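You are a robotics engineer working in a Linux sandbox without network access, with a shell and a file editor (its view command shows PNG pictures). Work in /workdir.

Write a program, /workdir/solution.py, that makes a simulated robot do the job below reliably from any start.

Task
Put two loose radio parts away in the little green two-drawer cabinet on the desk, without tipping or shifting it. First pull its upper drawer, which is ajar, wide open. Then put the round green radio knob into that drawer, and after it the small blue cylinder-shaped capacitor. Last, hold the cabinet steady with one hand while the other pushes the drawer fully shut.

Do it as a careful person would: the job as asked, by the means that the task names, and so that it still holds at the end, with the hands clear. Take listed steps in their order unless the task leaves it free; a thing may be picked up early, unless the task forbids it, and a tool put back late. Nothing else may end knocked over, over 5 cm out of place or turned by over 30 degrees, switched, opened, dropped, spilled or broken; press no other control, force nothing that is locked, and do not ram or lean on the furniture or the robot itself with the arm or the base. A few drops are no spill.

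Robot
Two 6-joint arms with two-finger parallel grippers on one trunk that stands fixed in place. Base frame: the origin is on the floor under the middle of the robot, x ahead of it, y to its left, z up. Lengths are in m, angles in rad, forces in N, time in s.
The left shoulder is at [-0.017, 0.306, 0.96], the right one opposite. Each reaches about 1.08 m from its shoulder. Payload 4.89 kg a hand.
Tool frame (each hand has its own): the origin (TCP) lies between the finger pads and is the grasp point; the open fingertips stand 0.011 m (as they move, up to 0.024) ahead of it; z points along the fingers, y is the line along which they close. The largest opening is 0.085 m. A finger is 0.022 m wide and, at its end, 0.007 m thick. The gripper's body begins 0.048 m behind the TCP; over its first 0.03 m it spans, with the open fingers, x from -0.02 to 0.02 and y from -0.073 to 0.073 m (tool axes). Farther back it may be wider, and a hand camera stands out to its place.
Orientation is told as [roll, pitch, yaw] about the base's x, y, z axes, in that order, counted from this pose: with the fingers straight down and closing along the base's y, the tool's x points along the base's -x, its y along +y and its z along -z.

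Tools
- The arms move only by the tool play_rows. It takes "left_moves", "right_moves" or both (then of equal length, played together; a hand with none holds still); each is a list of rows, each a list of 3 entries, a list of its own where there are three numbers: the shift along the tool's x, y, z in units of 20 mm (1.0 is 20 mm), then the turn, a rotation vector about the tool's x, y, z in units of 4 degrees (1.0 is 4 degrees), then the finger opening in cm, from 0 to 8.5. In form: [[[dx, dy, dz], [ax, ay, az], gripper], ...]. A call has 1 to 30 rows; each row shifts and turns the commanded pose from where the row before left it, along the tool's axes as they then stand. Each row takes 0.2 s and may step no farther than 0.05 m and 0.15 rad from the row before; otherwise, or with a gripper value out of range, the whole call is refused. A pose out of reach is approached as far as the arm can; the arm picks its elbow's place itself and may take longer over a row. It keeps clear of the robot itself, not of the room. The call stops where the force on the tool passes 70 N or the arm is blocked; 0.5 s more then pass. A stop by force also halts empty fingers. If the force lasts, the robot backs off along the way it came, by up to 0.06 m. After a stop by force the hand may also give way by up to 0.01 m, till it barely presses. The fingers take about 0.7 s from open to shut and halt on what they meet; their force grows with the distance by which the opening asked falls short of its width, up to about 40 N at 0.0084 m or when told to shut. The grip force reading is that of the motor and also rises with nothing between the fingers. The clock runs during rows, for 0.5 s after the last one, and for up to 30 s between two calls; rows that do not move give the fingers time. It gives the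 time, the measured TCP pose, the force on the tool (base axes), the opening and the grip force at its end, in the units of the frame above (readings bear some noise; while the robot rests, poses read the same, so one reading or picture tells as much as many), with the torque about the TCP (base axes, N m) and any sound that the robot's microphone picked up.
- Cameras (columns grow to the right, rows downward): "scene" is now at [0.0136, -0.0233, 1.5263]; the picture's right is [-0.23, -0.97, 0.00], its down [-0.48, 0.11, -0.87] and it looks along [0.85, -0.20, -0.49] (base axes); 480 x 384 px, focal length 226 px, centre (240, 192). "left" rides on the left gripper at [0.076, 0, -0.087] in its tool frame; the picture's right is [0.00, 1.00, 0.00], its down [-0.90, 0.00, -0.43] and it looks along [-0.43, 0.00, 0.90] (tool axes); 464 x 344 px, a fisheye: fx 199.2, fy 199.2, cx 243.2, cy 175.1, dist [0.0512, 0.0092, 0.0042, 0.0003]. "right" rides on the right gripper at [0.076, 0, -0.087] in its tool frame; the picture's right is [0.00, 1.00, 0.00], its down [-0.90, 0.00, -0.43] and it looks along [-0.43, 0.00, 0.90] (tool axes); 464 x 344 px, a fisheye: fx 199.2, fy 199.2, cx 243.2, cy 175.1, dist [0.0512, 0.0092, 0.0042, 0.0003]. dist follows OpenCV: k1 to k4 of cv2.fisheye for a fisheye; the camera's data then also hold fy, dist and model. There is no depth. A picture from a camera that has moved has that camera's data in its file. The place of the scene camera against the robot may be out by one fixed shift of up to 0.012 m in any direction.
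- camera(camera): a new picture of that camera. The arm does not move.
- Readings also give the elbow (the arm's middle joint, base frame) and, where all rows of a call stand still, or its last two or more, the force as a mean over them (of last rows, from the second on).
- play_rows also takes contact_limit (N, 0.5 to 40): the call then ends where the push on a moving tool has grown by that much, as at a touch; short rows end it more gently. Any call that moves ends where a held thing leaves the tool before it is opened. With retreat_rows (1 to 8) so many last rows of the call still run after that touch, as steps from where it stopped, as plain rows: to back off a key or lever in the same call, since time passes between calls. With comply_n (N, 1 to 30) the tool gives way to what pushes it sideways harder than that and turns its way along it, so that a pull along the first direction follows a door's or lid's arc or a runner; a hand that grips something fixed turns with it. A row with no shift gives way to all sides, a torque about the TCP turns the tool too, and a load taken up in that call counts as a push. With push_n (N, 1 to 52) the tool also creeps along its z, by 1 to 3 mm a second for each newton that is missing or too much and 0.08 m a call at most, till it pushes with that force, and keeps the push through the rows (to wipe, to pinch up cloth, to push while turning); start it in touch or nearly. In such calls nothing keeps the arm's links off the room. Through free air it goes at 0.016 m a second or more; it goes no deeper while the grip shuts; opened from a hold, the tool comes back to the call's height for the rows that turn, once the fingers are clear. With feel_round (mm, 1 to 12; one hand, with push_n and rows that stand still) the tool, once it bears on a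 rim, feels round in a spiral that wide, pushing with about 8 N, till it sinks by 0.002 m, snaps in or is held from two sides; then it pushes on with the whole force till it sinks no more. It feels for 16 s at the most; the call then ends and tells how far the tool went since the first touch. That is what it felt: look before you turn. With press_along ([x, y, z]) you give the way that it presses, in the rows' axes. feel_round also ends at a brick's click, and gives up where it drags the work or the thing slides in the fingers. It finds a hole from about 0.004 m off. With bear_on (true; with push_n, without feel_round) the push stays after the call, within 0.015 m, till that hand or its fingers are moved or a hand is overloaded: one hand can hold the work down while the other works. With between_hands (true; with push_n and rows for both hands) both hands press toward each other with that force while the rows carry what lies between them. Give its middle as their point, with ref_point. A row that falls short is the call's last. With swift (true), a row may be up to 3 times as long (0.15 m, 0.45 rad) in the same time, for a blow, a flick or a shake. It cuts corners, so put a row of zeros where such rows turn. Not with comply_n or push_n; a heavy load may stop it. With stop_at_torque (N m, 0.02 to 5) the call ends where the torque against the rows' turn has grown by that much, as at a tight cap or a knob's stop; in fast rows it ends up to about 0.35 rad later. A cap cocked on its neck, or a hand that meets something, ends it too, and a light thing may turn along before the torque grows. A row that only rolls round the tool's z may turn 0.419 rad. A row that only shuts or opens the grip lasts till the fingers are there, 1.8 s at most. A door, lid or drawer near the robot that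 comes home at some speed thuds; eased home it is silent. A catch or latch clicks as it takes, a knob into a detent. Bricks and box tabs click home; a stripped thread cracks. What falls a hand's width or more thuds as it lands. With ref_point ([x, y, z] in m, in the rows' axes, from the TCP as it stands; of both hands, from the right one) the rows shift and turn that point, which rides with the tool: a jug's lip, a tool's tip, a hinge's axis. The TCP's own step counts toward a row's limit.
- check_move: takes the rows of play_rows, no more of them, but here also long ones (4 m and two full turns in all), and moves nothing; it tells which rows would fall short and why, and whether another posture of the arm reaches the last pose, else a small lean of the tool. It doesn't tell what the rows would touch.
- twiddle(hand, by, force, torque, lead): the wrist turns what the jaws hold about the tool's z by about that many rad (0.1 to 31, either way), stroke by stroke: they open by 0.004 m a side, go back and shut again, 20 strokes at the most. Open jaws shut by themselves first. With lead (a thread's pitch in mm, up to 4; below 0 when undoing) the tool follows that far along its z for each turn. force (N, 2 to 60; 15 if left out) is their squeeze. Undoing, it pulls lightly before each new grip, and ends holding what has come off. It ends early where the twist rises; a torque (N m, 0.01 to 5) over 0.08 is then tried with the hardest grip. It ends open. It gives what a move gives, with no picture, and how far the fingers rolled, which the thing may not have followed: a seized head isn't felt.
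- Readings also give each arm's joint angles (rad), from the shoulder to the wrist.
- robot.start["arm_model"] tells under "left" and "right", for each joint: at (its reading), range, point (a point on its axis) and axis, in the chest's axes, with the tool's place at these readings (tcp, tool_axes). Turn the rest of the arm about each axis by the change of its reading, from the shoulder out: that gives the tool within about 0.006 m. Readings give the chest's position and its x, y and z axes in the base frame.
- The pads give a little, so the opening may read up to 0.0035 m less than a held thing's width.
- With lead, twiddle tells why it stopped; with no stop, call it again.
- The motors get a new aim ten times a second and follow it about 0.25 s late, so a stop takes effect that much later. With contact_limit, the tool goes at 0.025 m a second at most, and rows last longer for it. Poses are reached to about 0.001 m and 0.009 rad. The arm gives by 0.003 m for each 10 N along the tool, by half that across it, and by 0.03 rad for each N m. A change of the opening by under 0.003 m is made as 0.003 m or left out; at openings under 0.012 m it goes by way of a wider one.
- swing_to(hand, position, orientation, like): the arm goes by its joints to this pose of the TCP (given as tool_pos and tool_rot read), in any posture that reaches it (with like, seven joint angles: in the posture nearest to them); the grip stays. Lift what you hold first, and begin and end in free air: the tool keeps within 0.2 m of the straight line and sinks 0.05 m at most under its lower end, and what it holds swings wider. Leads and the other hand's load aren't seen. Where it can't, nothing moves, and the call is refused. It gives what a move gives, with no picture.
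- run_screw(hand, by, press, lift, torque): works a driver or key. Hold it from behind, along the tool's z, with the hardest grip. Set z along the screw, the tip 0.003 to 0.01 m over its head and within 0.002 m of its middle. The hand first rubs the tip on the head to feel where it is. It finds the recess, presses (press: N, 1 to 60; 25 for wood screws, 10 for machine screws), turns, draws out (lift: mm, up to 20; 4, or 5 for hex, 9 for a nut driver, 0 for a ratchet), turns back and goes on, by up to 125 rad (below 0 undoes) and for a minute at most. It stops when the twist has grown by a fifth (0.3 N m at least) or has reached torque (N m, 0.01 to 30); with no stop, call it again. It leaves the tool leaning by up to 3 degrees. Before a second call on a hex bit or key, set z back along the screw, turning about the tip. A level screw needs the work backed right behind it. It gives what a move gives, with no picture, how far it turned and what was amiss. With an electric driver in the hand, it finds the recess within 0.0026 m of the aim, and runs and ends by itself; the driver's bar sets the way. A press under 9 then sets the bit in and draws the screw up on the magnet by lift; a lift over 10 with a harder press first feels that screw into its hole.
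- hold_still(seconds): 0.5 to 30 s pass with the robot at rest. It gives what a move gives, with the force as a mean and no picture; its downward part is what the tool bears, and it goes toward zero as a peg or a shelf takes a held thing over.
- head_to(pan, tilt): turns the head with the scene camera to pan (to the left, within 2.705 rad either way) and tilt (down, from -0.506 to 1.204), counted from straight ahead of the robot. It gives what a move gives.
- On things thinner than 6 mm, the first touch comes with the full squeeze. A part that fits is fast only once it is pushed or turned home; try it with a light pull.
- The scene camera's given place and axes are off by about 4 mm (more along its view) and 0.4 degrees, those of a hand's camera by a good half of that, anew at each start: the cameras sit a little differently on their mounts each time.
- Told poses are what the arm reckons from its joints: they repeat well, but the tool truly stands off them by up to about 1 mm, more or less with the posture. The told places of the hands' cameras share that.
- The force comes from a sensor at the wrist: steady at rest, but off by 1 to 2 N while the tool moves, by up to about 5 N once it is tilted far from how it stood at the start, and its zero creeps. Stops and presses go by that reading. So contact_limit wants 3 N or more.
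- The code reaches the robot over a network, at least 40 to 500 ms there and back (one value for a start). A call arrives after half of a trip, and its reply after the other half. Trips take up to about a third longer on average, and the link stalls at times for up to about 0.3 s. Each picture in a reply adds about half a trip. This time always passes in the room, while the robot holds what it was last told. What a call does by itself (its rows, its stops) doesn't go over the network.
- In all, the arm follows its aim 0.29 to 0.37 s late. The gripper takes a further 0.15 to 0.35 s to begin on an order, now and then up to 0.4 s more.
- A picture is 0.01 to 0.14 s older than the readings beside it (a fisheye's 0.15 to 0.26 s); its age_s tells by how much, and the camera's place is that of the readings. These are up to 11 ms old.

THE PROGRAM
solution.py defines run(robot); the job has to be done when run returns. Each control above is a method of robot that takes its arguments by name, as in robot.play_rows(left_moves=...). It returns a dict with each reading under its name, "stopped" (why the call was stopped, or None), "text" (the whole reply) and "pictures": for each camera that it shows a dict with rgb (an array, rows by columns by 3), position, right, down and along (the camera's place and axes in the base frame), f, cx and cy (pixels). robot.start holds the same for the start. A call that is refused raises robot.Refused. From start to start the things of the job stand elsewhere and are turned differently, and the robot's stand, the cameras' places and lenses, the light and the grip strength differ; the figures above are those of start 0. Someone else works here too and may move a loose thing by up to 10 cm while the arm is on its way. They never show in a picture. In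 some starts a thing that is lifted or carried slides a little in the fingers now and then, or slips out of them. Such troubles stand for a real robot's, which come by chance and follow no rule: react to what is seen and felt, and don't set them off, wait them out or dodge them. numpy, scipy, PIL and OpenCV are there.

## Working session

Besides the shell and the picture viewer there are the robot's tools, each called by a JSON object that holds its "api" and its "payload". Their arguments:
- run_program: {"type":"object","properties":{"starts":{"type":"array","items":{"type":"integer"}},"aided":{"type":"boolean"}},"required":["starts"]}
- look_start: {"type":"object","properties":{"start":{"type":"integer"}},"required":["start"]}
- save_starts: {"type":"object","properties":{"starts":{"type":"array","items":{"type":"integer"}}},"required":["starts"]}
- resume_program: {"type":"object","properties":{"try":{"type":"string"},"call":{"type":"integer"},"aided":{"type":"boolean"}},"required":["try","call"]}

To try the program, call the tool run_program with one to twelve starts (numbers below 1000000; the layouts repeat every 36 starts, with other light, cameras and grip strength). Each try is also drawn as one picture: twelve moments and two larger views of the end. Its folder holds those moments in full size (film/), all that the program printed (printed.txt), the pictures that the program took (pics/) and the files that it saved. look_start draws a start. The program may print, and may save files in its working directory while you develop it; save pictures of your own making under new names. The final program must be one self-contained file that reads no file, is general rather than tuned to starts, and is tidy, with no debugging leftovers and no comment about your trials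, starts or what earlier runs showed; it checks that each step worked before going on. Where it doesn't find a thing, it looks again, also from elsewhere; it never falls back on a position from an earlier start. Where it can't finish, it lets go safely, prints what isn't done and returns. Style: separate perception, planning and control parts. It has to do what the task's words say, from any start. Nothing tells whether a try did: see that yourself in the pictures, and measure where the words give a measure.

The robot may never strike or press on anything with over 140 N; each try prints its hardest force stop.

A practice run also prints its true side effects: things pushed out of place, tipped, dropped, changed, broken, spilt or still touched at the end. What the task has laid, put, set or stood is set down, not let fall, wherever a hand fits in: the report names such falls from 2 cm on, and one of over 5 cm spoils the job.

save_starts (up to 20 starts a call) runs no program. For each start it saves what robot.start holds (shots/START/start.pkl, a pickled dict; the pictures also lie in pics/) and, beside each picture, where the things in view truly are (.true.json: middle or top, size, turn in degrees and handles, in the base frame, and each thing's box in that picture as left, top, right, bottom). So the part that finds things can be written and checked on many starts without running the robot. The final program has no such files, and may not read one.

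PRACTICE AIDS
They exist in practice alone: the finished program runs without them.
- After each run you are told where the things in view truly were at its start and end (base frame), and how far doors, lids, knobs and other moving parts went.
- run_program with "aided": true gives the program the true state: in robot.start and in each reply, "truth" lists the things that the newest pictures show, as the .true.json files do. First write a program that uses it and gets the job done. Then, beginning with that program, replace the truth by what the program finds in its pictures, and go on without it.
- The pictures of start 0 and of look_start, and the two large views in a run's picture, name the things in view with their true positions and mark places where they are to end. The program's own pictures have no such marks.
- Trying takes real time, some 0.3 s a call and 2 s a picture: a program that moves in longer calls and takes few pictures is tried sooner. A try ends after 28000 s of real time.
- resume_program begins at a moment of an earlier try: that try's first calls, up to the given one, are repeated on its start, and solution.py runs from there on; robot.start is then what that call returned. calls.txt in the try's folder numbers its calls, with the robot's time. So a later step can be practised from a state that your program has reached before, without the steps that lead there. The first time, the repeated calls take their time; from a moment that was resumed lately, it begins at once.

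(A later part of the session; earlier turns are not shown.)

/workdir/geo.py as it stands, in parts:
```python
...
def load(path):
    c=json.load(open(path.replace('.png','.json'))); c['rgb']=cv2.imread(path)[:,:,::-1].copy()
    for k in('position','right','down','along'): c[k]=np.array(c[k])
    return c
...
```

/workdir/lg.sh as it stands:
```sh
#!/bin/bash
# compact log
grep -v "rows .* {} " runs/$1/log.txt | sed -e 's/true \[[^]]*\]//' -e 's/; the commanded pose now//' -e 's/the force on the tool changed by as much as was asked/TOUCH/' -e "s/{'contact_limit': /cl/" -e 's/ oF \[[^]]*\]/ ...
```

{"api": "run_program", "payload": {"starts": [3,8,9,11,7,33], "aided": true}}

```text
start 3: the program ran to its end; ended at 310 s after 99 calls; force stops 0; side effects: none; picture: runs/020_start3/film.png
truly, at the start (base frame, m): upper card file drawer middle [0.716, -0.39, 0.869], slid to 0.025 (shut 0.0, open 0.116); capacitor middle [0.73, -0.15, 0.755], turned -90.0 degrees; card file middle [0.731, -0.345, 0.835], turned -18.0 degrees
truly, at the end (base frame, m): upper card file drawer middle [0.724, -0.366, 0.869], slid to 0.0 (shut 0.0, open 0.116); capacitor middle [0.711, -0.376, 0.861], turned -60.0 degrees; card file middle [0.731, -0.345, 0.835], turned -18.0 degrees
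truly, parts that move: upper card file drawer slides from 0 (shut) to 116 (open) mm: 25 at the start, -0 to 108.1 on the way, 0 at the end; lower card file drawer slides from 0 (shut) to 116 (open) mm: 0 at the start, 0 to 0 on the way, 0 at the end; desk light switch turns from 0 (shut) to 44 (open) degrees: 44 at the start, 44 to 44 on the way, 44 at the end; weather board reset key slides from 0 (shut) to 3 (open) mm: -0 at the start, -0 to -0 on the way, -0 at the end; adding machine total key slides from 0 (shut) to 3 (open) mm: -0 at the start, -0 to -0 on the way, -0 at the end; adding machine minus key slides from 0 (shut) to 3 (open) mm: -0 at the start, -0 to -0 on the way, -0 at the end; adding machine clear key slides from 0 (shut) to 3 (open) mm: -0 at the start, -0 to -0 on the way, -0 at the end; adding machine three key slides from 0 (shut) to 3 (open) mm: -0 at the start, -0 to -0 on the way, -0 at the end
Done: both parts are in the drawer, and it is shut.
pictures 19 real 529 s

start 8: the program ran to its end; ended at 325 s after 101 calls; force stops 0; side effects: none; picture: runs/020_start8/film.png
truly, at the start (base frame, m): upper card file drawer middle [0.762, -0.339, 0.869], slid to 0.025 (shut 0.0, open 0.116); capacitor middle [0.73, -0.15, 0.755], turned -90.0 degrees; card file middle [0.759, -0.386, 0.835], turned 176.0 degrees
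truly, at the end (base frame, m): upper card file drawer middle [0.76, -0.364, 0.869], slid to 0.0 (shut 0.0, open 0.116); inside of the upper card file drawer top [0.76, -0.377, 0.846], turned 176.0 degrees; card file middle [0.759, -0.386, 0.835], turned 176.0 degrees
truly, parts that move: upper card file drawer slides from 0 (shut) to 116 (open) mm: 25 at the start, -0 to 111 on the way, 0 at the end; lower card file drawer slides from 0 (shut) to 116 (open) mm: 0 at the start, 0 to 0 on the way, 0 at the end; desk light switch turns from 0 (shut) to 44 (open) degrees: 44 at the start, 44 to 44 on the way, 44 at the end; adding machine total key slides from 0 (shut) to 3 (open) mm: -0 at the start, -0 to -0 on the way, -0 at the end; adding machine minus key slides from 0 (shut) to 3 (open) mm: -0 at the start, -0 to -0 on the way, -0 at the end; adding machine three key slides from 0 (shut) to 3 (open) mm: -0 at the start, -0 to -0 on the way, -0 at the end; adding machine plus key slides from 0 (shut) to 3 (open) mm: -0 at the start, -0 to -0 on the way, -0 at the end; adding machine clear key slides from 0 (shut) to 3 (open) mm: -0 at the start, -0 to -0 on the way, -0 at the end
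Done: both parts are in the drawer, and it is shut.
pictures 19 real 538 s

start 9: the program ran to its end; ended at 248 s after 52 calls; force stops 0; side effects: none; picture: runs/020_start9/film.png
truly, at the start (base frame, m): upper card file drawer middle [0.9, -0.234, 0.869], slid to 0.025 (shut 0.0, open 0.116); capacitor middle [0.73, -0.15, 0.755], turned -90.0 degrees; card file middle [0.905, -0.281, 0.835], turned -174.0 degrees
truly, at the end (base frame, m): upper card file drawer middle [0.89, -0.15, 0.869], slid to 0.1098 (shut 0.0, open 0.116); inside of the upper card file drawer top [0.892, -0.162, 0.846], turned -174.0 degrees; capacitor middle [0.73, -0.15, 0.755], turned -90.0 degrees; card file middle [0.905, -0.281, 0.835], turned -174.0 degrees
truly, parts that move: upper card file drawer slides from 0 (shut) to 116 (open) mm: 25 at the start, 25 to 109.8 on the way, 109.8 at the end; lower card file drawer slides from 0 (shut) to 116 (open) mm: 0 at the start, 0 to 0 on the way, 0 at the end; desk light switch turns from 0 (shut) to 44 (open) degrees: 44 at the start, 44 to 44 on the way, 44 at the end; weather board reset key slides from 0 (shut) to 3 (open) mm: -0 at the start, -0 to -0 on the way, -0 at the end; adding machine total key slides from 0 (shut) to 3 (open) mm: -0 at the start, -0 to -0 on the way, -0 at the end; adding machine minus key slides from 0 (shut) to 3 (open) mm: -0 at the start, -0 to -0 on the way, -0 at the end; adding machine three key slides from 0 (shut) to 3 (open) mm: -0 at the start, -0 to -0 on the way, -0 at the end; adding machine plus key slides from 0 (shut) to 3 (open) mm: -0 at the start, -0 to -0 on the way, -0 at the end
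Trying again: the knob cannot be taken with the drawer open.
Trying again: the knob cannot be taken with the drawer open.
Trying again: the knob cannot be taken with the drawer open.
Trying again: the knob cannot be taken with the drawer open.
Trying again: the knob cannot be taken with the drawer open.
Trying again: the knob cannot be taken with the drawer open.
Trying again: the knob cannot be taken with the drawer open.
Trying again: the knob cannot be taken with the drawer open.
Not done: put the knob in, put the capacitor in, shut the drawer.
pictures 16 real 454 s

start 11: the program ran to its end; ended at 234 s after 46 calls; force stops 0; side effects: none; picture: runs/020_start11/film.png
truly, at the start (base frame, m): upper card file drawer middle [0.659, -0.387, 0.869], slid to 0.025 (shut 0.0, open 0.116); inside of the upper card file drawer top [0.668, -0.378, 0.846], turned -48.0 degrees; capacitor middle [0.73, -0.15, 0.755], turned -90.0 degrees; card file middle [0.694, -0.355, 0.835], turned -48.0 degrees
truly, at the end (base frame, m): upper card file drawer middle [0.595, -0.444, 0.869], slid to 0.1107 (shut 0.0, open 0.116); inside of the upper card file drawer top [0.604, -0.435, 0.846], turned -48.0 degrees; capacitor middle [0.73, -0.15, 0.755], turned -90.0 degrees; card file middle [0.694, -0.355, 0.835], turned -48.0 degrees
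truly, parts that move: upper card file drawer slides from 0 (shut) to 116 (open) mm: 25 at the start, 25 to 110.7 on the way, 110.7 at the end; lower card file drawer slides from 0 (shut) to 116 (open) mm: 0 at the start, 0 to 0 on the way, 0 at the end; desk light switch turns from 0 (shut) to 44 (open) degrees: 44 at the start, 44 to 44 on the way, 44 at the end; adding machine minus key slides from 0 (shut) to 3 (open) mm: -0 at the start, -0 to -0 on the way, -0 at the end; adding machine plus key slides from 0 (shut) to 3 (open) mm: -0 at the start, -0 to -0 on the way, -0 at the end; adding machine total key slides from 0 (shut) to 3 (open) mm: -0 at the start, -0 to -0 on the way, -0 at the end; swivel chair seat turns from 0 (shut) to 360 (open) degrees: 0 at the start, 0 to 0 on the way, 0 at the end; weather board reset key slides from 0 (shut) to 3 (open) mm: -0 at the start, -0 to -0 on the way, -0 at the end
Trying again: the knob cannot be taken with the drawer open.
Trying again: the knob cannot be taken with the drawer open.
Trying again: the knob cannot be taken with the drawer open.
Trying again: the knob cannot be taken with the drawer open.
Trying again: the knob cannot be taken with the drawer open.
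Trying again: the knob cannot be taken with the drawer open.
Trying again: the knob cannot be taken with the drawer open.
Trying again: the knob cannot be taken with the drawer open.
Not done: put the knob in, put the capacitor in, shut the drawer.
pictures 16 real 455 s

start 7: the program ran to its end; ended at 293 s after 95 calls; force stops 0; side effects: none; picture: runs/020_start7/film.png
truly, at the start (base frame, m): upper card file drawer middle [0.762, 0.287, 0.869], slid to 0.025 (shut 0.0, open 0.116); radio knob middle [0.829, 0.541, 0.743], turned 68.0 degrees; capacitor middle [0.622, 0.41, 0.755], turned -45.0 degrees; card file middle [0.801, 0.313, 0.835], turned -57.0 degrees; booklet middle [0.751, 0.726, 1.137], turned 46.0 degrees; booklet middle [0.749, 0.729, 1.17], turned 42.0 degrees; booklet middle [0.75, 0.73, 1.152], turned 45.0 degrees; booklet middle [0.756, 0.728, 1.143], turned 45.0 degrees; booklet middle [0.751, 0.732, 1.178], turned 41.0 degrees; booklet middle [0.757, 0.73, 1.12], turned 41.0 degrees; water bill middle [0.753, 0.732, 1.182], its own corners [[0.775, 0.605, 1.182], [0.88, 0.71, 1.182], [0.731, 0.858, 1.182], [0.627, 0.754, 1.182]], 100% lying open; booklet middle [0.756, 0.733, 1.13], turned 41.0 degrees; booklet middle [0.751, 0.738, 1.161], turned 43.0 degrees; radio notes middle [0.447, 0.599, 0.76], its own corners [[0.542, 0.512, 0.759], [0.56, 0.659, 0.76], [0.352, 0.685, 0.76], [0.334, 0.538, 0.76]], 100% lying open; booklet middle [0.447, 0.599, 0.756], turned 57.0 degrees; booklet middle [0.45, 0.601, 0.748], turned 51.0 degrees
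truly, at the end (base frame, m): upper card file drawer middle [0.782, 0.301, 0.869], slid to 0.0 (shut 0.0, open 0.116); card file middle [0.801, 0.313, 0.835], turned -57.0 degrees; booklet middle [0.751, 0.726, 1.137], turned 46.0 degrees; booklet middle [0.749, 0.729, 1.17], turned 42.0 degrees; booklet middle [0.75, 0.73, 1.152], turned 45.0 degrees; booklet middle [0.756, 0.728, 1.143], turned 45.0 degrees; booklet middle [0.751, 0.732, 1.178], turned 41.0 degrees; booklet middle [0.757, 0.73, 1.12], turned 41.0 degrees; water bill middle [0.753, 0.732, 1.182], its own corners [[0.775, 0.605, 1.182], [0.88, 0.71, 1.182], [0.731, 0.858, 1.182], [0.627, 0.754, 1.182]], 100% lying open; booklet middle [0.756, 0.733, 1.13], turned 41.0 degrees; booklet middle [0.751, 0.738, 1.161], turned 43.0 degrees; radio notes middle [0.447, 0.599, 0.76], its own corners [[0.542, 0.512, 0.759], [0.56, 0.659, 0.76], [0.352, 0.685, 0.76], [0.334, 0.538, 0.76]], 100% lying open; booklet middle [0.447, 0.599, 0.756], turned 57.0 degrees; booklet middle [0.45, 0.601, 0.748], turned 51.0 degrees; booklet middle [0.617, 0.405, 0.738], turned -37.0 degrees; booklet middle [0.444, 0.608, 0.74], turned 48.0 degrees
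truly, parts that move: upper card file drawer slides from 0 (shut) to 116 (open) mm: 25 at the start, -0 to 113.4 on the way, 0 at the end; lower card file drawer slides from 0 (shut) to 116 (open) mm: 0 at the start, 0 to 0 on the way, 0 at the end; desk light switch turns from 0 (shut) to 44 (open) degrees: 44 at the start, 44 to 44 on the way, 44 at the end; adding machine total key slides from 0 (shut) to 3 (open) mm: -0 at the start, -0 to -0 on the way, -0 at the end; adding machine minus key slides from 0 (shut) to 3 (open) mm: -0 at the start, -0 to -0 on the way, -0 at the end; adding machine plus key slides from 0 (shut) to 3 (open) mm: -0 at the start, -0 to -0 on the way, -0 at the end; adding machine three key slides from 0 (shut) to 3 (open) mm: -0 at the start, -0 to -0 on the way, -0 at the end; adding machine six key slides from 0 (shut) to 3 (open) mm: -0 at the start, -0 to -0 on the way, -0 at the end
Done: both parts are in the drawer, and it is shut.
pictures 19 real 502 s

start 33: the program ran to its end; ended at 401 s after 46 calls; force stops 0; side effects: none; picture: runs/020_start33/film.png
truly, at the start (base frame, m): upper card file drawer middle [0.876, -0.357, 0.869], slid to 0.025 (shut 0.0, open 0.116); capacitor middle [0.78, -0.15, 0.755], turned -90.0 degrees; card file middle [0.839, -0.386, 0.835], turned 128.0 degrees
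truly, at the end (base frame, m): upper card file drawer middle [0.945, -0.304, 0.869], slid to 0.1122 (shut 0.0, open 0.116); capacitor middle [0.78, -0.15, 0.755], turned -90.0 degrees; card file middle [0.839, -0.386, 0.835], turned 128.0 degrees
truly, parts that move: upper card file drawer slides from 0 (shut) to 116 (open) mm: 25 at the start, 25 to 112.2 on the way, 112.2 at the end; desk light switch turns from 0 (shut) to 44 (open) degrees: 44 at the start, 44 to 44 on the way, 44 at the end; lower card file drawer slides from 0 (shut) to 116 (open) mm: 0 at the start, 0 to 0 on the way, 0 at the end; weather board reset key slides from 0 (shut) to 3 (open) mm: -0 at the start, -0 to -0 on the way, -0 at the end
Trying again: the knob cannot be taken with the drawer open.
Trying again: the knob cannot be taken with the drawer open.
Trying again: the knob cannot be taken with the drawer open.
Trying again: the knob cannot be taken with the drawer open.
Trying again: the knob cannot be taken with the drawer open.
Trying again: the knob cannot be taken with the drawer open.
Trying again: the knob cannot be taken with the drawer open.
Trying again: the knob cannot be taken with the drawer open.
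Not done: put the knob in, put the capacitor in, shut the drawer.
pictures 16 real 877 s
```

```bash
cd /workdir; for s in 9 11 33; do echo "=== $s"; ./lg.sh 020_start$s | grep -v "rows" | head -70; done
```

```text
=== 9
   0.0 desk [ 0.5817 -0.2433  0.735 ] 0.0031537079564593943
   0.0 >> measure_cabinet (real 2)
   0.0    plan right Look c0.1 m2.23 [ 1.999 -0.186  0.154  0.28 ]
   6.9   picture 0 right
   6.9    fit_cab 1 0.29 err [ -7.9  -8.  -95.9   0.6] 
   6.9    fit_cab 1 0.53 err [-20.4 -22.3 -89.9   1.7] 
   6.9    fit_cab 1 0.94 err [-0.6 -2.   0.  -1.2] 
   6.9    fit_cab 1 0.63 err [ 24.3  -2.1 179.4  -4.1] 
   6.9    plan right Look c0.2 m2.37 [-0.049  0.107 -0.116  0.28 ]
  14.3   picture 1 right
  14.3    fit_cab 1 0.95 err [ 0.2  1.8  0.1 -1.2] 
  14.3    fit_cab 1 0.95 err [ 0.2  1.8  0.1 -1.2] 
  14.3    plan right Look c0.0 m3.40 [-2.002  0.005  0.249  0.28 ]
  21.0   picture 2 right
  21.0    fit_cab 1 0.87 err [ 3.  -0.7  0.1  0.4] 
  21.0    fit_cab 1 0.86 err [ 3.  -0.7  0.1  0.4] 
  21.0    fit_cab 3 0.93 err [ 0.5 -0.1  0.   0.4]  [ 0.5  1.1 -2.1  4.8 -1.4  0.2]
  21.0    put 0.44 knob [ 1.0181 -0.1902  0.7435] up err [4.1 0.8 0.5] tilt 0
  21.0    put 0.53 capacitor [ 0.7309 -0.1491  0.749 ] up err [ 0.9  0.9 -6. ] tilt 0
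  21.0    put 0.75 capacitor [ 0.7283 -0.1506  0.749 ] up err [-1.7 -0.6 -6. ] tilt 0
  21.0    put 0.52 knob [ 1.015  -0.192   0.7435] up err [ 1.  -1.   0.5] tilt 0
  21.0    plan right Grasp c251.3 m-5.69 [ 1.305 -0.119 -0.32   0.     0.004  0.722  0.22 ]
  21.0    plan right Grasp c243.8 m-5.48 [-2.331 -0.009  0.36  -0.006 -0.013  0.633  0.176]
  21.0    plan left Grasp c814.7 m-13.96 [ 2.49  -0.194  0.783  0.008  0.005  0.703  0.218]
  21.0    plan left Grasp c808.3 m-14.06 [-0.46  -0.196 -0.77  -0.008  0.013  0.923  0.118]
  21.0 >> find knob (real 43)
  21.0 >> sight knob (real 43)
  21.0    plan right Look c0.4 m2.39 [ 1.76  -0.234 -0.158  0.36 ]
  37.2   picture 3 right
  37.2    put 0.89 knob [ 1.0137 -0.1926  0.7435] up err [-0.3 -1.6  0.5] tilt 0
  37.2    plan right Grasp c238.8 m-4.85 [2.748 0.048 1.022 0.008 0.006 0.903 0.103]
  37.2    plan right Grasp c251.3 m-4.54 [ 2.772 -0.003  1.011  0.008  0.02   0.491  0.217]
  37.2    plan left Grasp c520.1 m-11.92 [ 2.381 -0.076  0.98   0.008  0.004  0.795  0.14 ]
  37.2    plan left Grasp c540.7 m-12.04 [ 2.182 -0.168  0.958  0.008 -0.008  0.716  0.177]
  37.2    plan right Grasp c0.1 m3.88 [ 2.24  -0.    -0.089  0.    -0.     1.     0.109]
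  37.2    plan left Grasp c0.1 m3.24 [ 1.813  0.     0.082 -0.    -0.     0.996  0.219]
  37.2 >> pull_drawer (real 76)
  37.2    plan left Hold c0.4 m2.22 [-2.369 -0.013 -0.821  0.035  0.015  0.291]
  37.2    plan right Pull c0.5 m1.42 [-1.584 -0.238 -0.529  0.     0.181  0.007  0.266]
  37.2    plan right Hold c0.0 m3.17 [-2.494  0.062 -0.029 -0.025  0.     0.459]
  37.2    plan left Pull c0.5 m1.45 [-1.573 -0.242 -0.572  0.     0.182  0.007  0.702]
  37.2    plan left Pull c0.9 m1.39 [1.559 0.314 0.824 0.014 0.181 0.007 0.989]
  37.2    plan right Hold c0.0 m2.71 [ 0.299 -0.056  0.006 -0.025  0.     0.435]
  37.2 >> ready_pair (real 82)
  69.2 >> confirm_cabinet (real 121)
  69.2   picture 4 right
  69.2    fit_cab 1 0.94 err [ 0.4 -0.1 -0.1  0.4] 
  69.2 >> hold_cabinet (real 122)
  78.6 >> confirm_cabinet (real 137)
  78.6   picture 5 left
  78.6    fit_cab 1 0.84 err [ 5.3 -0.9  0.7 -1.4] 
 104.0 >> measure_cabinet (real 182)
 104.0    plan right Look c0.2 m2.14 [ 0.824 -0.004 -0.18   0.28 ]
 118.1   picture 6 right
 118.1    fit_cab 1 0.96 err [ 0.1 -0.2 -0.1 -0.1] 
 118.1    fit_cab 1 0.96 err [ 0.1 -0.2 -0.1 -0.2] 
 118.1    plan right Look c0.1 m2.50 [-0.943  0.229  0.168  0.28 ]
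 124.7   picture 7 right
 124.7    fit_cab 1 0.91 err [-0.1 -0.4 -0.1  0.6] 
 124.7    fit_cab 1 0.91 err [-0.1 -0.4 -0.1  0.6] 
 124.7    fit_cab 2 0.88 err [ 0.  -0.3 -0.1  0.2] 
 124.7    put 0.68 capacitor [ 0.7294 -0.1515  0.749 ] up err [-0.6 -1.5 -6. ] tilt 0
 124.7    put 0.60 capacitor [ 0.7298 -0.1528  0.749 ] up err [-0.2 -2.8 -6. ] tilt 0
 124.7 >> find knob (real 212)
 124.7 >> sight knob (real 212)
 124.7    plan right Look c0.4 m2.51 [ 2.229 -0.337  0.003  0.369]
 135.0   picture 8 right
 135.0    put 0.90 knob [ 1.0141 -0.1927  0.7435] up err [ 0.1 -1.7  0.5] tilt 0
 135.0    plan right Grasp c255.0 m-5.85 [-2.044  0.02   0.377 -0.003 -0.004  0.71   0.219]
 135.0    plan right Grasp c252.4 m-5.75 [ 1.313 -0.176 -0.273 -0.     0.013  0.818  0.161]
=== 11
   0.0 desk [ 0.5827 -0.2518  0.735 ] 0.0007007042974866254
   0.0 >> measure_cabinet (real 2)
   0.0    plan right Look c0.0 m6.56 [1.92  0.002 0.244 0.28 ]
   6.5   picture 0 right
   6.5    fit_cab 1 0.28 err [ -0.9  22.7 138.5   1.3] 
   6.5    fit_cab 1 0.27 err [ 17.8  21.7 144.7 -11.7] 
   6.5    fit_cab 1 0.65 err [-0.4  0.3 -0.7 -5.2] 
   6.5    fit_cab 1 0.60 err [ 21.    1.6 178.2  -6.9] 
   6.5    fit_cab 1 0.55 err [ -2.4   0.5 179.3 -27. ] 
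   6.5    fit_cab 1 0.63 err [-0.4  0.4 -0.9 -5.8] 
   6.5    fit_cab 1 0.65 err [-0.4  0.3 -0.7 -5.2] 
   6.5    fit_cab 1 0.62 err [ 21.    1.7 178.2  -6.9] 
   6.5    fit_cab 1 0.60 err [-0.7  1.2  0.5 15.3] 
   6.5    fit_cab 1 0.49 err [ 45.    0.4 177.1  17.7] 
   6.5    fit_cab 1 0.51 err [-0.6  1.3  0.1 58.8] 
   6.5    fit_cab 1 0.45 err [ 79.1   1.5 177.9  51.2] 
   6.5    fit_cab 1 0.44 err [ 21.    1.4 177.9  81.6] 
   6.5    fit_cab 1 0.44 err [-86.4   2.    3.2  81.3] 
   6.5    plan right Look c0.0 m4.71 [-0.124  0.004  0.237  0.28 ]
  17.0   picture 1 right
  17.0    fit_cab 1 0.60 err [ 3.8  1.8 -1.2 -5. ] 
  17.0    fit_cab 1 0.58 err [ 3.9  2.  -0.4 -3. ] 
  17.0    fit_cab 1 0.62 err [ 3.9  1.6 -0.2 -3. ] 
  17.0    fit_cab 1 0.57 err [ 26.2   2.5 179.   -6.3] 
  17.0    fit_cab 1 0.58 err [ 3.9  2.  -0.4 -3.1] 
  17.0    fit_cab 1 0.55 err [  2.    1.4 179.2 -27. ] 
  17.0    fit_cab 1 0.56 err [ 26.2   2.6 179.1  -6.3] 
  17.0    fit_cab 1 0.57 err [ 3.9  2.  -0.4 -3. ] 
  17.0    fit_cab 1 0.61 err [ 3.9  1.3  0.2 38.2] 
  17.0    fit_cab 1 0.46 err [ 54.8   2.4 178.   22.8] 
  17.0    fit_cab 1 0.56 err [ 3.9  1.8 -0.8 54.3] 
  17.0    fit_cab 1 0.36 err [100.2  10.1 178.4  67.9] 
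  17.0    fit_cab 1 0.38 err [  2.1   2.2 179.4  93. ] 
  17.0    fit_cab 1 0.41 err [-84.6   1.   -0.8  83. ] 
  17.0    plan right Look c0.0 m6.62 [-2.196 -0.002  0.243  0.28 ]
  27.4   picture 2 right
  27.4    fit_cab 1 0.64 err [ 3.2 -2.8 -0.1 -3. ] 
  27.4    fit_cab 1 0.59 err [ 3.2 -2.7 -0.2 -3.4] 
  27.4    fit_cab 1 0.60 err [ 3.2 -2.7 -0.2 -3.4] 
  27.4    fit_cab 1 0.58 err [ 25.3  -1.2 179.1  -6.2] 
  27.4    fit_cab 1 0.58 err [ 3.2 -2.8 -0.2 -3.8] 
  27.4    fit_cab 1 0.55 err [  1.2  -3.  179.3 -27. ] 
  27.4    fit_cab 1 0.58 err [ 25.3  -1.2 179.1  -6.2] 
  27.4    fit_cab 1 0.58 err [ 3.2 -2.5 -0.3 -3.6] 
  27.4    fit_cab 1 0.62 err [ 3.2 -2.3 -0.1 31.6] 
  27.4    fit_cab 1 0.46 err [ 49.1  -1.3 178.5  17.8] 
  27.4    fit_cab 1 0.59 err [ 3.2 -2.3 -0.6 52.6] 
  27.4    fit_cab 1 0.41 err [ 82.2  -1.8 175.9  51.9] 
  27.4    fit_cab 1 0.52 err [ 3.2 -2.5 -0.2 78.9] 
  27.4    fit_cab 1 0.43 err [109.1 -14.5 179.7  77.5] 
  27.4    fit_cab 3 0.85 err [ 0.9  0.2 -0.3  0.1]  [ 2.4  1.  -7.5  0.1 -0.1  0.2]
  27.4    put 0.69 capacitor [ 0.7308 -0.1546  0.749 ] up err [ 0.8 -4.6 -6. ] tilt 0
  27.4    put 0.51 knob [ 1.0986 -0.2376  0.7435] up err [-5.4 -4.6  0.5] tilt 0
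  27.4    put 0.69 capacitor [ 0.727  -0.1536  0.749 ] up err [-3.  -3.6 -6. ] tilt 0
  27.4    plan right Grasp c103.8 m-1.54 [ 0.546  0.188 -0.789 -0.008 -0.006  0.373  0.087]
  27.4    plan right Grasp c95.2 m-1.36 [-2.485 -0.181  0.802  0.008  0.02   0.892  0.051]
  27.4    plan left Grasp c1131.2 m-35.29 [ 2.499 -0.18   0.972  0.008 -0.005  0.953  0.183]
  27.4    plan left Grasp c1135.5 m-35.79 [-0.502 -0.14  -0.937 -0.008  0.02   0.801  0.22 ]
  27.4 >> find knob (real 72)
  27.4 >> sight knob (real 72)
  27.4    plan right Look c0.4 m2.34 [-0.818  0.374 -0.074  0.375]
  48.5   picture 3 right
  48.5    put 0.88 knob [ 1.1004 -0.234   0.7435] up err [-3.6 -1.   0.5] tilt 0
  48.5    plan right Grasp c128.3 m-2.22 [-2.697 -0.183  0.767  0.008  0.     0.313  0.082]
  48.5    plan right Grasp c120.2 m-2.11 [ 0.612  0.142 -0.766 -0.007 -0.02   1.     0.079]
  48.5    plan left Grasp c1138.5 m-35.55 [-0.613  0.162 -0.933 -0.008  0.002  1.     0.204]
  48.5    plan left Grasp c1139.0 m-35.53 [-0.622  0.115 -0.942 -0.007  0.008  0.783  0.215]
  48.5    plan right Grasp c0.2 m1.82 [ 2.616 -0.    -0.152  0.    -0.     0.891  0.128]
  48.5    plan left Grasp c0.1 m2.85 [-1.631  0.    -0.108  0.     0.     0.998  0.127]
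  48.5 >> pull_drawer (real 104)
=== 33
   0.0 desk [ 0.6274 -0.2529  0.735 ] -0.00378535849160845
   0.0 >> measure_cabinet (real 2)
   0.0    plan right Look c0.0 m3.96 [1.898 0.005 0.242 0.28 ]
   6.5   picture 0 right
   6.5    fit_cab 1 0.32 err [  5.7  -5.7 -38.3  -1.5] 
   6.5    fit_cab 1 0.31 err [  8.8  13.1 -30.  -11.2] 
   6.5    fit_cab 1 0.69 err [ 23.3  -2.9 179.8  -2.7] 
   6.5    fit_cab 1 0.84 err [-2.2 -2.3 -0.3 -0.8] 
   6.5    plan right Look c0.1 m2.51 [-0.185  0.07   0.019  0.28 ]
  13.4   picture 1 right
  13.4    fit_cab 1 0.73 err [-0.2  2.2 -0.4 -3.6] 
  13.4    fit_cab 1 0.77 err [-0.2  2.2 -0.3 -3.5] 
  13.4    plan right Look c0.0 m5.63 [-2.143  0.007  0.238  0.28 ]
  19.3   picture 2 right
  19.3    fit_cab 1 0.76 err [ 3.4 -1.  -0.3 -1.4] 
  19.3    fit_cab 1 0.77 err [ 3.5 -1.  -0.3 -1.4] 
  19.3    fit_cab 3 0.94 err [-0.7 -0.3 -0.3  0.6]  [-1.3  3.4 -4.4  1.   1.   0.1]
  19.3    put 0.57 knob [ 1.0061 -0.3896  0.7435] up err [-1.9 -1.6  0.5] tilt 0
  19.3    put 0.67 capacitor [ 0.7789 -0.1519  0.749 ] up err [-1.1 -1.9 -6. ] tilt 0
  19.3    put 0.68 capacitor [ 0.7768 -0.1505  0.749 ] up err [-3.2 -0.5 -6. ] tilt 0
  19.3    put 0.57 knob [ 1.0075 -0.3878  0.7435] up err [-0.5  0.2  0.5] tilt 0
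  19.3    plan right Grasp c31.1 m-0.28 [ 1.597 -0.156 -0.191 -0.007 -0.006  0.962  0.193]
  19.3    plan right Grasp c20.5 m0.19 [ 2.744 -0.183  0.071 -0.001 -0.006  0.999  0.22 ]
  19.3    plan left Grasp c1484.9 m-41.39 [ 2.195 -0.187  0.763  0.008 -0.006  0.089  0.114]
  19.3    plan left Grasp c1496.6 m-41.47 [-0.651 -0.199 -0.793 -0.008  0.019  0.328  0.052]
  19.3 >> find knob (real 55)
  19.3 >> sight knob (real 55)
  19.3    plan right Look c0.2 m2.37 [ 0.417 -0.014 -0.19   0.344]
  44.5   picture 3 right
  44.5    put 0.87 knob [ 1.0044 -0.3901  0.7435] up err [-3.6 -2.1  0.5] tilt 0
  44.5    plan right Grasp c24.4 m-0.07 [ 1.57  -0.138 -0.191 -0.008 -0.006  0.928  0.219]
  44.5    plan right Grasp c10.8 m0.35 [-3.019 -0.098  0.153 -0.    -0.013  0.965  0.22 ]
  44.5    plan left Grasp c1363.3 m-41.79 [ 1.979 -0.079  1.013  0.008 -0.005  0.849  0.068]
  44.5    plan left Grasp c1397.7 m-41.64 [-0.931 -0.189 -0.938 -0.008 -0.003  0.791  0.199]
  44.5    plan right Grasp c0.0 m4.39 [-1.356  0.    -0.018 -0.     0.     0.916  0.059]
  44.5    plan left Grasp c0.1 m2.63 [-0.664 -0.    -0.149  0.    -0.     0.939  0.119]
  44.5 >> pull_drawer (real 107)
  44.5    plan left Hold c0.5 m1.87 [ 3.063  1.033  0.15  -0.037  0.026  0.304]
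  44.5    plan right Pull c1.4 m1.38 [-1.477 -0.099 -1.     0.031  0.184  0.007  0.957]
  44.5    plan right Hold c0.0 m4.84 [-3.077  0.011  0.004 -0.025 -0.     0.539]
  44.5    plan left Pull c76.5 m-1.77 [-0.665 -0.835 -0.831  0.035  0.186  0.003  0.048]
  44.5    plan right Pull c3.6 m0.78 [ 1.242 -0.417 -0.442 -0.004  0.188  0.005  0.738]
  44.5    plan left Hold c0.6 m1.72 [ 0.745 -0.975  0.63  -0.033  0.026  0.618]
  44.5    plan left Hold c47.4 m-1.03 [ 1.988 -0.65   1.446 -0.075  0.055  0.115]
  44.5    plan right Pull c2.8 m0.72 [-1.646  0.428  0.179  0.022  0.185  0.004  0.859]
  44.5 >> ready_pair (real 138)
  91.2 >> confirm_cabinet (real 194)
  91.2   picture 4 right
  91.2    fit_cab 1 0.79 err [-2.3 -0.4 -0.  -0.7] 
  91.2 >> hold_cabinet (real 195)
 100.1 >> confirm_cabinet (real 209)
 100.1   picture 5 right
 100.1    fit_cab 1 0.80 err [-2.2 -0.3 -0.1 -0.7] 
 119.2 >> measure_cabinet (real 246)
 119.2    plan right Look c0.1 m2.49 [ 0.853 -0.169  0.071  0.28 ]
 129.6   picture 6 right
 129.6    fit_cab 1 0.86 err [-1.3 -0.5 -0.3  0.5] 
 129.6    fit_cab 1 0.86 err [-1.3 -0.5 -0.3  0.4] 
 129.6    plan right Look c0.0 m2.58 [-1.076  0.162  0.187  0.28 ]
 135.6   picture 7 right
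 135.6    fit_cab 1 0.85 err [-1.2 -0.2 -0.2  0.7] 
 135.6    fit_cab 1 0.84 err [-1.2 -0.2 -0.3  0.6] 
 135.6    fit_cab 2 0.85 err [-1.2 -0.3 -0.2  0.7] 
 135.6    put 0.70 capacitor [ 0.7769 -0.151   0.749 ] up err [-3.1 -1.  -6. ] tilt 0
 135.6 >> find knob (real 270)
 135.6 >> sight knob (real 270)
 135.6    plan right Look c0.2 m2.53 [ 0.427 -0.023 -0.194  0.344]
 141.0   picture 8 right
 141.0    put 0.85 knob [ 1.0049 -0.3899  0.7435] up err [-3.1 -1.9  0.5] tilt 0
 141.0    plan right Grasp c22.9 m-0.03 [ 1.778 -0.177 -0.181 -0.    -0.006  1.     0.22 ]
```

```bash
cd /workdir; cat dev.py lay.py t_g.py t_pics.py
```

```text
import glob,pickle,types,sys
import numpy as np
def source(): return ''.join(open(f).read() for f in sorted(glob.glob('/workdir/src/[0-9]_*.py')))
def load():
    import os,importlib.util
    p=f'/tmp/built_{os.getpid()}.py'; open(p,'w').write(source())
    spec=importlib.util.spec_from_file_location('built',p); m=importlib.util.module_from_spec(spec); sys.modules['built']=m; spec.loader.exec_module(m); return m
NAMES='reach joint furnL furnH deskL deskH cabL cabH parts self other'.split()
def why(P,p,other):
    path=p.motion.path(p.choice,P.world); ch=p.motion.checks(path,P.world)
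    M=np.array([P.margins(p.hand,*P.arms[p.hand].inverse(c.pose),c,p.motion,other) for c in ch])
    return ','.join('%s%.1f'%(NAMES[i],M[:,i].min()) for i in np.argsort(M.min(0))[:3] if M[:,i].min()<1)
np.set_printoptions(precision=4,suppress=True,linewidth=200)
def start(s): return pickle.load(open(f'/workdir/shots/{s}/start.pkl','rb'))
def rd_pose(S,r,h): return S.Pose(np.array(r[h+'_tool_pos']), S.Rotation.from_euler('xyz',r[h+'_tool_rot']).as_matrix()*[-1,1,-1])
def rd_balls(S,arms,r):
    b=[arms[h].balls(np.delete(r[h+'_joint angles'],2),round(min(r[h+'_width'],.085),3)) for h in arms]
    return np.r_[b[0][0],b[1][0]],np.r_[b[0][1],b[1][1]]
def mk_arms(S,d): return {h:S.Arm(d['arm_model'][h],np.array(d['chest position'])) for h in('right','left')}
def true_cab(S,T):
    t=T['card file']; d=T['upper card file drawer']
    h=np.array(d['handles'][0]); c=np.array(t['centre']); y1=np.arctan2(*(h-c)[1::-1]); y2=np.radians(t['yaw']-90)
    y=np.angle(np.exp(1j*y1)+np.exp(1j*y2))
    return S.Cabinet(c[0],c[1],y,d['now'])
import json,pickle,numpy as np
def layout(s):
    T={}
    for c in ['scene','right','left']:
        for t in json.load(open(f'/workdir/shots/{s}/pics/000_{c}.true.json'))['things']:
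            T[t['name']]=t
    return T
if __name__=='__main__':
  for s in range(36):
    T=layout(s); c=np.array(T['card file']['centre'][:2]); y=np.radians(T['card file']['yaw']-90); a=np.array([np.cos(y),np.sin(y)]); b=np.array([-a[1],a[0]])
    cs=[c+i*.08*a+j*.06*b for i in(-1,1) for j in(-1,1)]
    L=np.array([.06,.42]);R=np.array([.06,-.42])
    k=T.get('radio knob'); 
    print(s,'head %4d'%np.degrees(np.arctan2(a[1],a[0])),'L ctr %.3f near %.3f'%(np.linalg.norm(c-L),min(np.linalg.norm(p-L) for p in cs)),'R ctr %.3f handle_open R %.3f L %.3f'%(np.linalg.norm(c-R),np.linalg.norm(c+.213*a-R),np.linalg.norm(c+.213*a-L)), ('knob R %.3f L %.3f  cabframe %.3f %.3f'%(np.linalg.norm(k['centre'][:2]-R),np.linalg.norm(k['centre'][:2]-L),(k['centre'][:2]-c)@a,(k['centre'][:2]-c)@b)) if k else '')
def desk_true(s):
    T=layout(s%36)
    if s%36==0: c,y=[.78,-.15],-90
    elif s%36==6: c,y=[.763,.197],-45
    else: c,y=T['capacitor']['centre'][:2],T['capacitor']['yaw']
    th=np.radians(y+90); R=np.array([[np.cos(th),-np.sin(th)],[np.sin(th),np.cos(th)]])
    return np.r_[np.array(c)-R@[.145,-.15],th]
def to_base(f,P):
    P=np.array(P,float); c,s=np.cos(f[2]),np.sin(f[2])
    return np.stack([f[0]+c*P[...,0]-s*P[...,1],f[1]+s*P[...,0]+c*P[...,1],P[...,2]],-1)
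import t_plan as T,sys,numpy as np,time
S=T.S
for s in map(int,sys.argv[1:]):
    W,P,rest=T.setup(s)
    for sl in (.025,.112):
      W.cabinet=W.cabinet.slid(sl)
      for o in S.Grasp.OPENINGS:
        t=time.time(); p=P.plan('right',S.Grasp(W.parts[S.KNOB],o),rest['left']); print(s,sl,o,T.D(p),p.choice.round(3),'%.0fs'%(time.time()-t),flush=True)
import sys,pickle,cv2,numpy as np
sh=pickle.load(open(f'runs/{sys.argv[1]}/shots.pkl','rb'))
ims=[cv2.putText(cv2.resize(np.array(sh[int(i)]['pic']['rgb'],np.uint8),(464,344)),i,(5,25),0,0.8,(255,255,0),2) for i in sys.argv[2:]]
while len(ims)%3: ims.append(ims[0]*0)
cv2.imwrite('v/a.png',np.vstack([np.hstack(ims[i:i+3]) for i in range(0,len(ims),3)])[...,::-1])
```

```bash
cd /workdir; cat t_plan.py; python - <<'E'
import pickle,cv2,numpy as np
ims=[]
for s in (9,11,33):
    sh=pickle.load(open(f'runs/020_start{s}/shots.pkl','rb'))
    for i in (2,3):
        ims.append(cv2.resize(cv2.putText(np.array(sh[i]['pic']['rgb'],np.uint8),f'{s}:{i}',(5,25),0,0.8,(255,255,0),2),None,fx=1.5,fy=1.5))
    print(s,sh[3]['truth']['radio knob'],sh[3]['desk'],sh[3]['cab'])
cv2.imwrite('v/a.png',np.vstack([np.hstack(ims[i:i+2]) for i in range(0,len(ims),2)])[...,::-1])
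E
```

```text
from dev import *
import lay,time,sys,json,os
S=load(); rng=np.random.default_rng(0)
NOB=(np.full((1,3),9.),np.zeros(1))
def D(p,o=None): return '%s c%.1f m%.1f %2.0fd %s'%(p.hand[0],p.cost,p.margin,np.degrees(S.lean(p.motion.path(p.choice,W)[-1])),why(P,p,NOB))
def setup(s):
    global W,P,rest
    d=start(s); arms=mk_arms(S,d); T=lay.layout(s); f=lay.desk_true(s)
    W=S.World(S.Frame(*lay.to_base(f,[0,-.253,0])[:2],f[2]),true_cab(S,T))
    extra=json.load(open('knobs.json')) if os.path.exists('knobs.json') else {}
    k=extra.get(str(s)) or T.get('radio knob',{}).get('centre')
    if k: W.parts[S.KNOB]=S.Part(S.KNOB,np.array(k),S.UP)
    W.parts[S.CAPACITOR]=S.Part(S.CAPACITOR,W.desk.to_base([.145,.103,.020]),S.UP)
    P=S.Planner(arms,W,rng); rest={h:arms[h].balls(np.delete(d[h+'_joint angles'],2),.085,True) for h in arms}
    return W,P,rest
if __name__=='__main__':
  for s in map(int,sys.argv[1:]):
    t=time.time(); setup(s); o=[]
    pr=P.plan_pair([S.Pull()],-.025); o.append('PULL '+(' | '.join(map(D,pr)) if pr else 'NONE'))
    W.cabinet=W.cabinet.slid(.112)
    for k in list(W.parts):
        part=W.parts[k]; opts=[]; bad=[]
        for h in S.HANDS:
            g=P.plan_any(h,[S.Grasp(part,o) for o in S.Grasp.OPENINGS],rest[S.OTHER[h]])
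            if g.margin<.4: bad.append(D(g)); continue
            held=g.motion.held_part(g.motion.path(g.choice,W)[-1])
            res=None
            if k is S.KNOB:
                last=min((P.plan(x,S.SetDown(S.Part(S.CAPACITOR,.02*S.UP,-S.UP)),rest[S.OTHER[x]]) for x in S.HANDS),key=lambda p:p.cost)
                res=last.motion.room(last.motion.path(last.choice,W)[1])
            pl=P.plan(h,S.SetDown(held,reserved=res),rest[S.OTHER[h]]); opts.append((g.cost+pl.cost,g,pl,held))
        if not opts:
            W.cabinet=W.cabinet.slid(.025); g=min((P.plan_any(h,[S.Grasp(part,o) for o in S.Grasp.OPENINGS],rest[S.OTHER[h]]) for h in S.HANDS),key=lambda p:p.cost)
            o.append(k.name+' NONE %s; ajar: %s'%(W.desk.to_local(part.centre)[:2].round(3),D(g))); W.cabinet=W.cabinet.slid(.112); del W.parts[k]; continue
        _,g,pl,held=min(opts,key=lambda x:x[0]); dn=pl.motion.path(pl.choice,W)[1]; txt=k.name[:4]+' '+D(g)+' > '+D(pl)
        W.parts[k]=S.Part(k,dn.carry(held.centre[None])[0],dn.turn(held.axis))
        o.append(txt+' %s'%(W.cabinet.to_local(W.parts[k].centre)[:2].round(3)))
    pr=P.plan_pair([S.Push(o,0.) for o in S.Touch.OPENINGS],.025); o.append('PUSH '+(' | '.join(map(D,pr)) if pr else 'NONE'))
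    print(s,'%.0fs'%(time.time()-t),*o,sep='  ',flush=True)
9 {'name': 'radio knob', 'centre': [1.014, -0.191, 0.743], 'size': [0.028, 0.028, 0.017], 'yaw': 108.0, 'tilt': 0, 'foot_top_z': [0.735, 0.752]} (np.float64(0.5817056370185206), np.float64(-0.24327529003503084), np.float64(0.0031537079564593943)) [ 0.90502049 -0.28045494  1.67656391  0.02541869]
11 {'name': 'radio knob', 'centre': [1.104, -0.233, 0.743], 'size': [0.028, 0.028, 0.017], 'yaw': 126.0, 'tilt': 0, 'foot_top_z': [0.735, 0.752]} (np.float64(0.5826505673240292), np.float64(-0.25176003234501837), np.float64(0.0007007042974866254)) [ 0.6934683  -0.35572477 -2.4154769   0.0250689 ]
33 {'name': 'radio knob', 'centre': [1.008, -0.388, 0.743], 'size': [0.028, 0.028, 0.017], 'yaw': 145.0, 'tilt': 0, 'foot_top_z': [0.735, 0.752]} (np.float64(0.6273789340894497), np.float64(-0.25287228358151864), np.float64(-0.00378535849160845)) [ 0.83860048 -0.38664868  0.65614762  0.02557319]
```

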